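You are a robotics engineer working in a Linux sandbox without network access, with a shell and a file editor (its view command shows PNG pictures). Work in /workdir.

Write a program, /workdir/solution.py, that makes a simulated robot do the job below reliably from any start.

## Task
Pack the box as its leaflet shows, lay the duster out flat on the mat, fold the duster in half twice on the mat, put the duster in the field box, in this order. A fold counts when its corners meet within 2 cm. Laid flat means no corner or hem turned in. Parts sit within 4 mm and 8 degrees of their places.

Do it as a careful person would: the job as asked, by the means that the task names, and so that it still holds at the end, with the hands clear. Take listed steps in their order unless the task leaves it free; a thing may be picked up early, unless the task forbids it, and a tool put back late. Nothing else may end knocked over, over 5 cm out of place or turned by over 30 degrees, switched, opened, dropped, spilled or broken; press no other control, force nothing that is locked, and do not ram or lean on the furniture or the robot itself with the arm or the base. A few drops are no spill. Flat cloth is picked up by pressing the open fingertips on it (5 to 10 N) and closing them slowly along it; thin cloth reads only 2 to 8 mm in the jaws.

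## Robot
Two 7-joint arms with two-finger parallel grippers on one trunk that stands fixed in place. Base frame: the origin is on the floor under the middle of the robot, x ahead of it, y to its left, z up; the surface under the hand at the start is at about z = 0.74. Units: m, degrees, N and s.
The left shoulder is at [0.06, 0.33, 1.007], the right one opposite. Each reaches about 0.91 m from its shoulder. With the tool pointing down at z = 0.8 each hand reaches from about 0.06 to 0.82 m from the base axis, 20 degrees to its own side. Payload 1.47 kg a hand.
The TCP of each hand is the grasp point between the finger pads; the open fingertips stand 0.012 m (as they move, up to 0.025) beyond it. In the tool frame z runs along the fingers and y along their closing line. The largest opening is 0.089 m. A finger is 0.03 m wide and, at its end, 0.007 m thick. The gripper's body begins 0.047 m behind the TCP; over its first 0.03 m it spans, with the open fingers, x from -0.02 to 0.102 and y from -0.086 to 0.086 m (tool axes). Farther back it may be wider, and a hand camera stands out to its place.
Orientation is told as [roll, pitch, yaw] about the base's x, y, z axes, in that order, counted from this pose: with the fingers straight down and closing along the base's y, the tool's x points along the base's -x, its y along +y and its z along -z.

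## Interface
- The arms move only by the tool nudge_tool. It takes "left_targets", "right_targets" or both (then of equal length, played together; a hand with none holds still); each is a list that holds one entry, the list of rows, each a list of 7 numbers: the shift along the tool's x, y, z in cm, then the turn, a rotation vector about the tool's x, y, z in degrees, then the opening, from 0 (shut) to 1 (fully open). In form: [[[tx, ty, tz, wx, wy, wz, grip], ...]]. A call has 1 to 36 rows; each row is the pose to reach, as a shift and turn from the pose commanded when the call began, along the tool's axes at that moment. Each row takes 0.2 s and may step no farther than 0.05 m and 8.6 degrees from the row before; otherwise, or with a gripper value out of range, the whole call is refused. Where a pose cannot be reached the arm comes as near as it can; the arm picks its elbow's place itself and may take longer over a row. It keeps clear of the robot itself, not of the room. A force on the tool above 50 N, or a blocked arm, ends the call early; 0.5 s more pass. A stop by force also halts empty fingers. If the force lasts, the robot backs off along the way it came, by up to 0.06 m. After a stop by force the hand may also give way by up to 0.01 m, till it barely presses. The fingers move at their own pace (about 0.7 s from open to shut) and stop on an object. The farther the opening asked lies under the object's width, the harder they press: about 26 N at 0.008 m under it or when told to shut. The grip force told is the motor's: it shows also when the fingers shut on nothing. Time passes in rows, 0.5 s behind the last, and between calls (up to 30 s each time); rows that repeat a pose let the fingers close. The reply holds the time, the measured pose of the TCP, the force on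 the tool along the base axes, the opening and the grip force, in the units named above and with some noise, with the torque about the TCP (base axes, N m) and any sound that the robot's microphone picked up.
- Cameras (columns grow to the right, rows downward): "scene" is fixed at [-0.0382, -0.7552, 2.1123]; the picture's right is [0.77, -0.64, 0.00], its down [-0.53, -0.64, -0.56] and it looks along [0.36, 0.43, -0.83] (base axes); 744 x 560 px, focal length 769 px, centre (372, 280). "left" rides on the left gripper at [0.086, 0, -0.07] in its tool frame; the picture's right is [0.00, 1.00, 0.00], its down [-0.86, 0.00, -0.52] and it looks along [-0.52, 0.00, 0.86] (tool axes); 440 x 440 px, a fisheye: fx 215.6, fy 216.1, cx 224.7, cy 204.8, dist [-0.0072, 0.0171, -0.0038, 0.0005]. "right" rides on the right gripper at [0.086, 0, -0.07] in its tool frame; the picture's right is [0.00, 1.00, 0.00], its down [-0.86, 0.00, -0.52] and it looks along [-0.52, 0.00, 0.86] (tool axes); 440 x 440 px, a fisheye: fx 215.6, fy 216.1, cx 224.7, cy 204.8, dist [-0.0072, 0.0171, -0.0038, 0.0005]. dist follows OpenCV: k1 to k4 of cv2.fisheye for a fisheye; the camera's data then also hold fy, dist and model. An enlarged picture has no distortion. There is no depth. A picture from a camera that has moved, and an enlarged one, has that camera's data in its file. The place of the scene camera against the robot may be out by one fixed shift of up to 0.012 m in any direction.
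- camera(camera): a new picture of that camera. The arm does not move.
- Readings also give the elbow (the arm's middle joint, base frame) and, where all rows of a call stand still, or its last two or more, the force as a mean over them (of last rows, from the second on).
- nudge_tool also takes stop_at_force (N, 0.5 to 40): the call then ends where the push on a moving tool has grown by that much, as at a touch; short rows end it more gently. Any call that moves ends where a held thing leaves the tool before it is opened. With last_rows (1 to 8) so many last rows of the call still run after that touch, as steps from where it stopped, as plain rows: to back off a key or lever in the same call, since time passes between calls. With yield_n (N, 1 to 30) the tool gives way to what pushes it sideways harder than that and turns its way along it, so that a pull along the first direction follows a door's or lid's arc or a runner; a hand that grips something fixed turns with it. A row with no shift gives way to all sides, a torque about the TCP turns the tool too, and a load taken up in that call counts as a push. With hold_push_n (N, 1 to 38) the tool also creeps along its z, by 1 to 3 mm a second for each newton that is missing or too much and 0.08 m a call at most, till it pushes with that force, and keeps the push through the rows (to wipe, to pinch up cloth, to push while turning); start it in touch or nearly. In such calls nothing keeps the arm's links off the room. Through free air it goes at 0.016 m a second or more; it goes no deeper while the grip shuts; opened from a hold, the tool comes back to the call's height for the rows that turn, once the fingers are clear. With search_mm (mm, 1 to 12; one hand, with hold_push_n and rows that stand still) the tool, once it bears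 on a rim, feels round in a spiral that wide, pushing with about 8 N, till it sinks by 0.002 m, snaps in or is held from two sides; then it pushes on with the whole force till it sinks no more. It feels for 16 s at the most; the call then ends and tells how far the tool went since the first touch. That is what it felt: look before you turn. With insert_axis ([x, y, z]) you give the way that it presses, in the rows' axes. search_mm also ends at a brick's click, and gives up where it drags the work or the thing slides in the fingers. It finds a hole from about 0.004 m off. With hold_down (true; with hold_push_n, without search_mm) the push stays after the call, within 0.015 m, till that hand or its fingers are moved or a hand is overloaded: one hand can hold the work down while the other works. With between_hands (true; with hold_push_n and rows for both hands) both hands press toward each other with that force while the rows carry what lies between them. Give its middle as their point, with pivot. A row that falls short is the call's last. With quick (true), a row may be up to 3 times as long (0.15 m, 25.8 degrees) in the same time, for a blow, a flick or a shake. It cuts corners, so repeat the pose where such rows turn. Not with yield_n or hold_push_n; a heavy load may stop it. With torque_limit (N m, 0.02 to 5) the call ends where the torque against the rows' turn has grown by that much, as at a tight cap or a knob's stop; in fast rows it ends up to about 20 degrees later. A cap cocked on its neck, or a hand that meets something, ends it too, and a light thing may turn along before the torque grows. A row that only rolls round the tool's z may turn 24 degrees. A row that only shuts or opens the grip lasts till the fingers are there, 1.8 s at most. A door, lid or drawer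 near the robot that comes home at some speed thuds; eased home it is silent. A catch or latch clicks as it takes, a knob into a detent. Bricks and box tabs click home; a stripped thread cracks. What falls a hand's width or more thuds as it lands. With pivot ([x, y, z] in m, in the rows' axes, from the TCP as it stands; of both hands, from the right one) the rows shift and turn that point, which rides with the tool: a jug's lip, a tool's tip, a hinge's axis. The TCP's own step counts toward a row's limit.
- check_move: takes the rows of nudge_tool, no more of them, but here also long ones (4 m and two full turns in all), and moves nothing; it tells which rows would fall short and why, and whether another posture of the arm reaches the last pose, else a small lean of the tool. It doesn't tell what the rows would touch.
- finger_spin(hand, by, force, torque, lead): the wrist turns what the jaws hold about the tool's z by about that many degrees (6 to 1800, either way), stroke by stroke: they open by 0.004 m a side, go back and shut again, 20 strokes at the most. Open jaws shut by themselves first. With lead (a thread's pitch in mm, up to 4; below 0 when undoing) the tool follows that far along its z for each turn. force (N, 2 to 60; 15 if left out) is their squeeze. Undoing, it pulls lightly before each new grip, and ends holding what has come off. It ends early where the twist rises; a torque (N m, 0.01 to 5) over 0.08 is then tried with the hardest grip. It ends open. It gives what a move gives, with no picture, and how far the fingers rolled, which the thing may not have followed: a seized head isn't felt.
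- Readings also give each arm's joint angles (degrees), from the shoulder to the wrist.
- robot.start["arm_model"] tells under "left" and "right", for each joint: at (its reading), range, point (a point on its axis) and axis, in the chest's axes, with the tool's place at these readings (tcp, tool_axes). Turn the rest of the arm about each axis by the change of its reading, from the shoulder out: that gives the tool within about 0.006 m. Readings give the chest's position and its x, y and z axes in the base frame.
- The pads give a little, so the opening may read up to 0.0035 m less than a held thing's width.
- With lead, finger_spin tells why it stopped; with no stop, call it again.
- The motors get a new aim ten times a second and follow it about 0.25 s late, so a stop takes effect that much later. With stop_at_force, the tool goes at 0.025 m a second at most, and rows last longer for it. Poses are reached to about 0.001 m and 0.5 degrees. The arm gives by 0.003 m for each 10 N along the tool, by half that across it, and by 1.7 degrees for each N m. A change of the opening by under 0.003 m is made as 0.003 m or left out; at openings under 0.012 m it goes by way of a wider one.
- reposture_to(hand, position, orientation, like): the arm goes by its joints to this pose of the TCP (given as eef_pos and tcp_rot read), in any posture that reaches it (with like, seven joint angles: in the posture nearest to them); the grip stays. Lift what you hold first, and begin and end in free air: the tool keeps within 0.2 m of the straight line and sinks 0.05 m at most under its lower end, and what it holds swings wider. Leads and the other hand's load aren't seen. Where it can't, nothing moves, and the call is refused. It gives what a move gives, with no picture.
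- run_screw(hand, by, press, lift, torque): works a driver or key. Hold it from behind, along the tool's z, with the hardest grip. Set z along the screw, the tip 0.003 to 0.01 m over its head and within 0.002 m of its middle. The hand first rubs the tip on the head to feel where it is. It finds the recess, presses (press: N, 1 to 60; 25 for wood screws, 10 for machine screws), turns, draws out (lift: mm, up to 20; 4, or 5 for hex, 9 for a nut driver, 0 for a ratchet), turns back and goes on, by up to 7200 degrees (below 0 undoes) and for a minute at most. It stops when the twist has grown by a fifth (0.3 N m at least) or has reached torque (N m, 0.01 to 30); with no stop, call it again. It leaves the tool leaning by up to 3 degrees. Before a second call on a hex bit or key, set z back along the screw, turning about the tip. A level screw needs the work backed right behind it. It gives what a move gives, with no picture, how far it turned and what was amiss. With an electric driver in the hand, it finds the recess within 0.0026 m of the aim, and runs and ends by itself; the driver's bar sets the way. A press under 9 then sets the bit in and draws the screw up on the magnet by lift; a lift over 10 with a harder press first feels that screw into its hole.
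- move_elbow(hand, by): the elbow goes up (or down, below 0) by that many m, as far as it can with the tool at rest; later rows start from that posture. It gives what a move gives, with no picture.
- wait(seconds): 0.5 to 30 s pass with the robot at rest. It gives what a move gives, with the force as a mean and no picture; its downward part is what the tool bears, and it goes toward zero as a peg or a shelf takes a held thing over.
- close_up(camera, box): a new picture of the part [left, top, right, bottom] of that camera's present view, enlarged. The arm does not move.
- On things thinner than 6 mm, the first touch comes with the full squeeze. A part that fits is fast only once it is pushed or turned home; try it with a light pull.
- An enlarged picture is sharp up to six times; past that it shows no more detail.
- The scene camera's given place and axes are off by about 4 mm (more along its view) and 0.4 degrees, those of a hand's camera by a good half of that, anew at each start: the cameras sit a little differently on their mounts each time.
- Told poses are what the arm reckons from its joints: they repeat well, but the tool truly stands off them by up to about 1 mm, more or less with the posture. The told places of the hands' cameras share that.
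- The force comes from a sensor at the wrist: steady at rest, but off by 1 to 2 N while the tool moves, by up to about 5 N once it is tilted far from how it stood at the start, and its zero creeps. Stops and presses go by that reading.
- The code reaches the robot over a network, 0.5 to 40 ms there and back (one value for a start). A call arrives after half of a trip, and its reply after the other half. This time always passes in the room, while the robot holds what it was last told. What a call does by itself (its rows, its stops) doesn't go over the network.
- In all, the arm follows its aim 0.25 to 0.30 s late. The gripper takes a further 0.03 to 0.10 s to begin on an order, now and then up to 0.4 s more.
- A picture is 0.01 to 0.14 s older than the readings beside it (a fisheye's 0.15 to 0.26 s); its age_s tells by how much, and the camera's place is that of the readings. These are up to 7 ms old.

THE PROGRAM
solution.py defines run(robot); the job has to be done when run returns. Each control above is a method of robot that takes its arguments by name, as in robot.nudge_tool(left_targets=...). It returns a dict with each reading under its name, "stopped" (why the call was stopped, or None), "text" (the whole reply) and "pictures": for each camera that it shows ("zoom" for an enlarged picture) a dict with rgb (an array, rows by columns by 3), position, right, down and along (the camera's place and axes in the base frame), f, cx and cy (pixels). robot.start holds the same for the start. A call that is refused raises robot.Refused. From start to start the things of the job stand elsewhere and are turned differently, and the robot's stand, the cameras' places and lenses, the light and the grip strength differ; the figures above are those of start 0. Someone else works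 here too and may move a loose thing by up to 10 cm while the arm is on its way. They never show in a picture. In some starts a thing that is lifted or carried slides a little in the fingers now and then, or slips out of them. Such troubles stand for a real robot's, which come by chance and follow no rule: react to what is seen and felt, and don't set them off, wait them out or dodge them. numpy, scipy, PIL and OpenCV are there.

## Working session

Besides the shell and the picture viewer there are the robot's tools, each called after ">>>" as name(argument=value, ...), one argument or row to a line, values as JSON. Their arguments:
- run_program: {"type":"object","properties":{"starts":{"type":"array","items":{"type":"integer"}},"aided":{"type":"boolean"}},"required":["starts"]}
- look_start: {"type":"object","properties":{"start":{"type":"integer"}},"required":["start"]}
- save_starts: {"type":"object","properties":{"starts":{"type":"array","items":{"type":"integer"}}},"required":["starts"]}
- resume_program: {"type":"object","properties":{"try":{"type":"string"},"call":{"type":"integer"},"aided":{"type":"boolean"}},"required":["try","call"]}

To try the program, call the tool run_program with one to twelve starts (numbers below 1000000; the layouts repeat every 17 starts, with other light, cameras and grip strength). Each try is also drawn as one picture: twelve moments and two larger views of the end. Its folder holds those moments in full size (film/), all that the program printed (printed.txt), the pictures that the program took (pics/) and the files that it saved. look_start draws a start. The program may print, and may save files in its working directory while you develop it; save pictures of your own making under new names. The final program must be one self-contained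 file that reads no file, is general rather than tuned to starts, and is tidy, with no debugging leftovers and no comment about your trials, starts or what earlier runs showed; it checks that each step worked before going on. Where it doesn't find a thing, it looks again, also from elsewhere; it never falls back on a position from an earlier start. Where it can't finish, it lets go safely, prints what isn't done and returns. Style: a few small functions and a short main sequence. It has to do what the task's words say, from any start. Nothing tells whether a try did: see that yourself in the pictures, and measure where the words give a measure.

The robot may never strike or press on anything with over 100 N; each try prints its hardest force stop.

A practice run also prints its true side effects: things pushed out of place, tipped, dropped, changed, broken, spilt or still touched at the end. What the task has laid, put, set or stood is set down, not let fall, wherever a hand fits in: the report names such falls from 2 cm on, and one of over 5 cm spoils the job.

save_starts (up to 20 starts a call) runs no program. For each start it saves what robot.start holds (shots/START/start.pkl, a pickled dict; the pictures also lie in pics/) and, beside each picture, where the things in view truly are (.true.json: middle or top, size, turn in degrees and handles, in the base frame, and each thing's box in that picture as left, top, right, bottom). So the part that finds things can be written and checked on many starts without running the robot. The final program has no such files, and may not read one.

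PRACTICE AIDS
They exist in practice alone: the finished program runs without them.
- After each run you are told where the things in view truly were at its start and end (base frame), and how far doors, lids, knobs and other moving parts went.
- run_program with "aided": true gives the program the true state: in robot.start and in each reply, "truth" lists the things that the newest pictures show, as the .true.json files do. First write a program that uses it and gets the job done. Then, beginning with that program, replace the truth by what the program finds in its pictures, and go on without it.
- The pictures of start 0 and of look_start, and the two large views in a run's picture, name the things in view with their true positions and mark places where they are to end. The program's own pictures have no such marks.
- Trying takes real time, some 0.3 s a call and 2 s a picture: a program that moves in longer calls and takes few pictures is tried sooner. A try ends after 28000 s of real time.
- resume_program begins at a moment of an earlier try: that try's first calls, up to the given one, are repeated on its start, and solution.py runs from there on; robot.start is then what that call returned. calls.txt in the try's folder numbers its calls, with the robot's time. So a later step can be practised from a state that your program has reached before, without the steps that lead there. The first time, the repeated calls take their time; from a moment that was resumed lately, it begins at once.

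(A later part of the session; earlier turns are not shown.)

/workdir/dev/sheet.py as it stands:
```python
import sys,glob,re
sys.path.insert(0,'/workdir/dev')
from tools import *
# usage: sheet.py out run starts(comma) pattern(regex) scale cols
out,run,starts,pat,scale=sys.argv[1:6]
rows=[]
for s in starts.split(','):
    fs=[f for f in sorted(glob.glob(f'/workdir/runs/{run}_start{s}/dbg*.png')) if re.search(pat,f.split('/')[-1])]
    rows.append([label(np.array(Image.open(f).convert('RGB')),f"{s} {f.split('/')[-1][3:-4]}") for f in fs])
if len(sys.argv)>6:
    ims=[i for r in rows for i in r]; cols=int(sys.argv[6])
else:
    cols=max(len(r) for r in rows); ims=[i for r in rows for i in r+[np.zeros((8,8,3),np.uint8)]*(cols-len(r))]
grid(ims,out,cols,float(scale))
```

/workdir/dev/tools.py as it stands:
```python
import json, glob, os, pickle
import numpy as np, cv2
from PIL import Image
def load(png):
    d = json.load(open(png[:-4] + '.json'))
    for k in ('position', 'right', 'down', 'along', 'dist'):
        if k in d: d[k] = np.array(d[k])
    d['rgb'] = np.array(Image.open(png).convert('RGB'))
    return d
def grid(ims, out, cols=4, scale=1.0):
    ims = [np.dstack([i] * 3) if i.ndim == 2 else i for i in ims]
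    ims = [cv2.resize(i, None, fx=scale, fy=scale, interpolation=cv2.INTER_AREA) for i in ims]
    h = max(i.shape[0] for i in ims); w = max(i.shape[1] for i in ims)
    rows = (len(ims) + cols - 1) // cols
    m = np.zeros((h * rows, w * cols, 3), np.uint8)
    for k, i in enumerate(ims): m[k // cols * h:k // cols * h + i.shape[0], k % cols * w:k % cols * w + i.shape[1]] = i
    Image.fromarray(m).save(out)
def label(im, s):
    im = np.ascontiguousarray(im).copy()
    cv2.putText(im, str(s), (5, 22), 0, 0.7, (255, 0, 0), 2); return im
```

View /workdir/tmp/m.png

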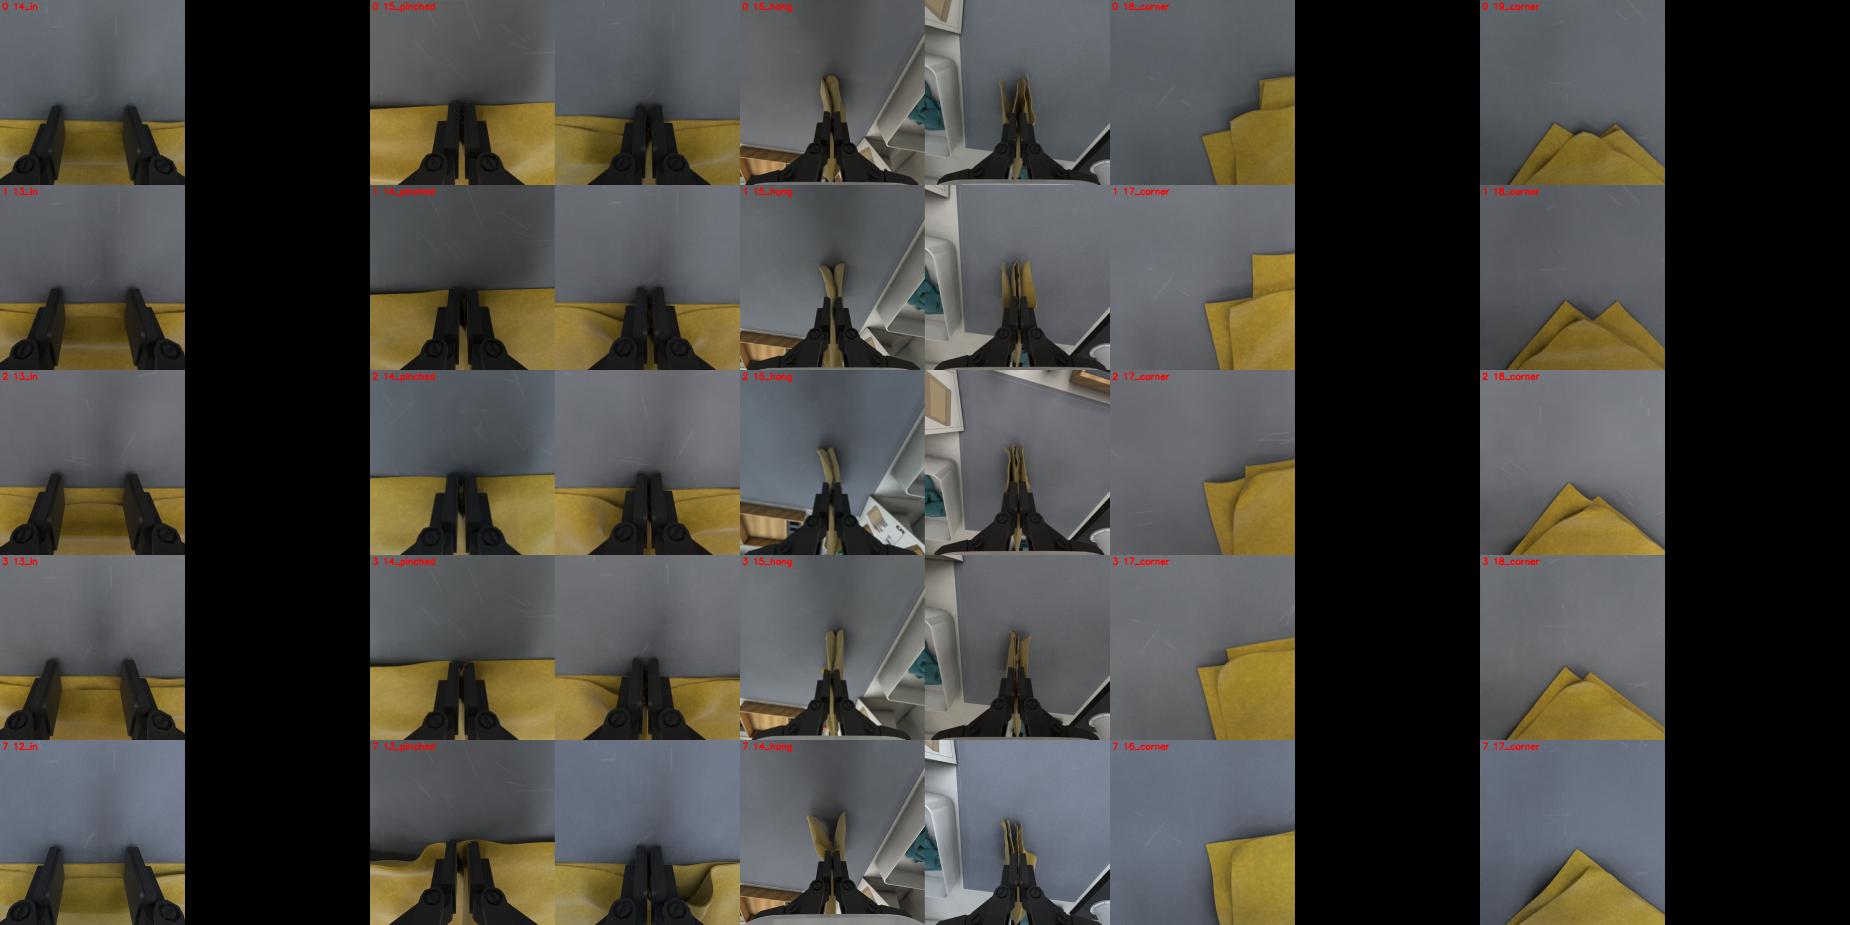

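```bash
cd /workdir; python3 dev/sheet.py tmp/m.png 065 6,8,13,15,0,1,2 '_W|unfurled' 0.4; grep -B1 -A2 -E "^short" runs/065_start8/log.txt | grep -v "force on the tool changed" | cut -c1-330 | tail -22
```

```text
short {'right': (array([  0.37 ,   0.269,   0.865, 182.1  ,   0.   ,   0.   ,   1.   ]), array([  0.42 ,  -0.256,   1.02 , 180.   ,   0.   ,   0.   ,   1.   ]))}
  [793s sim 131.1] 14 rows l [0.4603, 0.3138, 0.9506] [-0.1, 0.1, 180.0] F [0.0, -0.4, -0.6] w 0.0035 e [0.05, 0.36, 1.3] q7 7 | r [0.3694, 0.2693, 0.8648] [0.0, 0.1, -177.9] F [0.2, -0.2, 0.1] w 0.0448 e [0.12, -0.08, 1.15] q7 47
  NOTE ['left hand out of reach, approached as far as the arm can: row 5 (row 5: the arm would meet the other arm; short by 0.017 m and 0.0 degrees)']
short {'left': (array([  0.46 ,   0.314,   0.951, 180.   ,   0.1  ,   0.1  ,   0.   ]), array([  0.46 ,   0.099,   0.784, 180.   ,   0.   ,   0.   ,   0.   ]))}
  [798s sim 132.1] 1 rows l [0.4603, 0.3139, 0.9507] [-0.1, 0.2, 180.0] F [0.0, -0.3, -0.1] w 0.0182 e [0.05, 0.36, 1.3] q7 7 | r [0.3695, 0.2692, 0.8649] [0.0, 0.1, -177.9] F [0.2, -0.2, 0.0] w 0.0448 e [0.12, -0.08, 1.15] q7 47
  [802s sim 133.3] 3 rows l [0.4598, 0.3141, 1.0401] [-0.1, 0.2, -180.0] F [-0.1, -0.5, -0.2] w 0.0182 e [0.03, 0.36, 1.3] q7 8 | r [0.3694, 0.2693, 0.8649] [0.0, 0.1, -177.9] F [0.3, -0.2, 0.3] w 0.0448 e [0.12, -0.08, 1.15] q7 47
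--
short {'left': (array([  0.651,   0.337,   1.032, 179.8  ,  -0.1  ,   0.1  ,   0.   ]), array([  0.65 ,   0.356,   1.034, 180.   ,   0.   ,   0.   ,   0.   ])), 'right': (array([  0.65 ,  -0.139,   1.034, 179.9  ,   0.099,  -0.3  ,   0.   ]), array([  0.65 ,  -0.158,   1.034, 180.   ,   0.   ,   0.   ,   0.   ]))}
stretched 0.444 0.476
  [1167s sim 193.9] 19 rows l [0.3107, 0.3329, 0.7697] [0.2, 0.1, 179.9] F [0.1, -1.6, 0.5] w 0.0029 e [0.03, 0.34, 1.3] q7 1 | r [0.3093, -0.1366, 0.7706] [-0.1, -0.2, -179.6] F [0.5, 0.6, 0.4] w 0.0026 e [0.1, -0.32, 1.3] q7 42
--
short {'left': (array([  0.65 ,   0.277,   1.078, 225.1  ,  -0.071,  -0.071,   0.   ]), array([  0.65 ,   0.285,   1.079, 225.   ,   0.   ,   0.   ,   0.   ])), 'right': (array([  0.649,  -0.078,   1.078, 315.27 ,   4.306,   1.644,   0.   ]), array([  0.65 ,  -0.087,   1.079, 315.   ,   3.699,   1.523,   0.   ]))}
stretched 0.302 0.355
  [1353s sim 222.4] 26 rows l [0.6499, 0.2733, 1.0803] [0.0, 0.1, -135.0] F [-0.2, -0.6, -0.3] w 0.0029 e [0.23, 0.31, 1.25] q7 51 | r [0.6492, -0.0756, 1.0812] [5.3, -1.9, -45.2] F [0.1, -0.1, 0.0] w 0.0019 e [0.24, -0.21, 1.21] q7 -122
--
short {'left': (array([  0.649,   0.352,   1.034, 180.   ,  -0.   ,   0.1  ,   0.   ]), array([  0.65 ,   0.379,   1.034, 180.   ,   0.   ,   0.   ,   0.   ])), 'right': (array([  0.651,  -0.153,   1.032, 180.   ,  -0.2  ,   0.1  ,   0.   ]), array([  0.65 ,  -0.181,   1.034, 180.   ,   0.   ,   0.   ,   0.   ]))}
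stretched 0.49 0.505
  [1816s sim 318.8] 19 rows l [0.3102, 0.3479, 0.7701] [0.2, 0.1, -180.0] F [0.6, -1.6, 1.6] w 0.0026 e [0.03, 0.33, 1.3] q7 -5 | r [0.31, -0.1504, 0.7699] [-0.1, -0.1, -180.0] F [0.8, 0.8, 0.8] w 0.0035 e [0.1, -0.33, 1.3] q7 43
--
short {'left': (array([  0.65 ,   0.297,   1.079, 224.9  ,  -0.071,   0.071,   0.   ]), array([  0.65 ,   0.319,   1.079, 225.   ,   0.   ,   0.   ,   0.   ])), 'right': (array([  0.65 ,  -0.099,   1.077, 315.138,   3.179,   1.209,   0.   ]), array([  0.65 ,  -0.121,   1.079, 315.   ,   1.885,   0.669,   0.   ]))}
stretched 0.369 0.396
  [1933s sim 345.6] 26 rows l [0.6505, 0.294, 1.0782] [0.0, -0.2, -134.8] F [0.0, -0.9, 0.1] w 0.0019 e [0.23, 0.33, 1.25] q7 50 | r [0.6484, -0.0951, 1.0801] [3.5, -1.8, -44.9] F [0.5, 0.1, 0.2] w 0.0026 e [0.24, -0.21, 1.21] q7 -125
```

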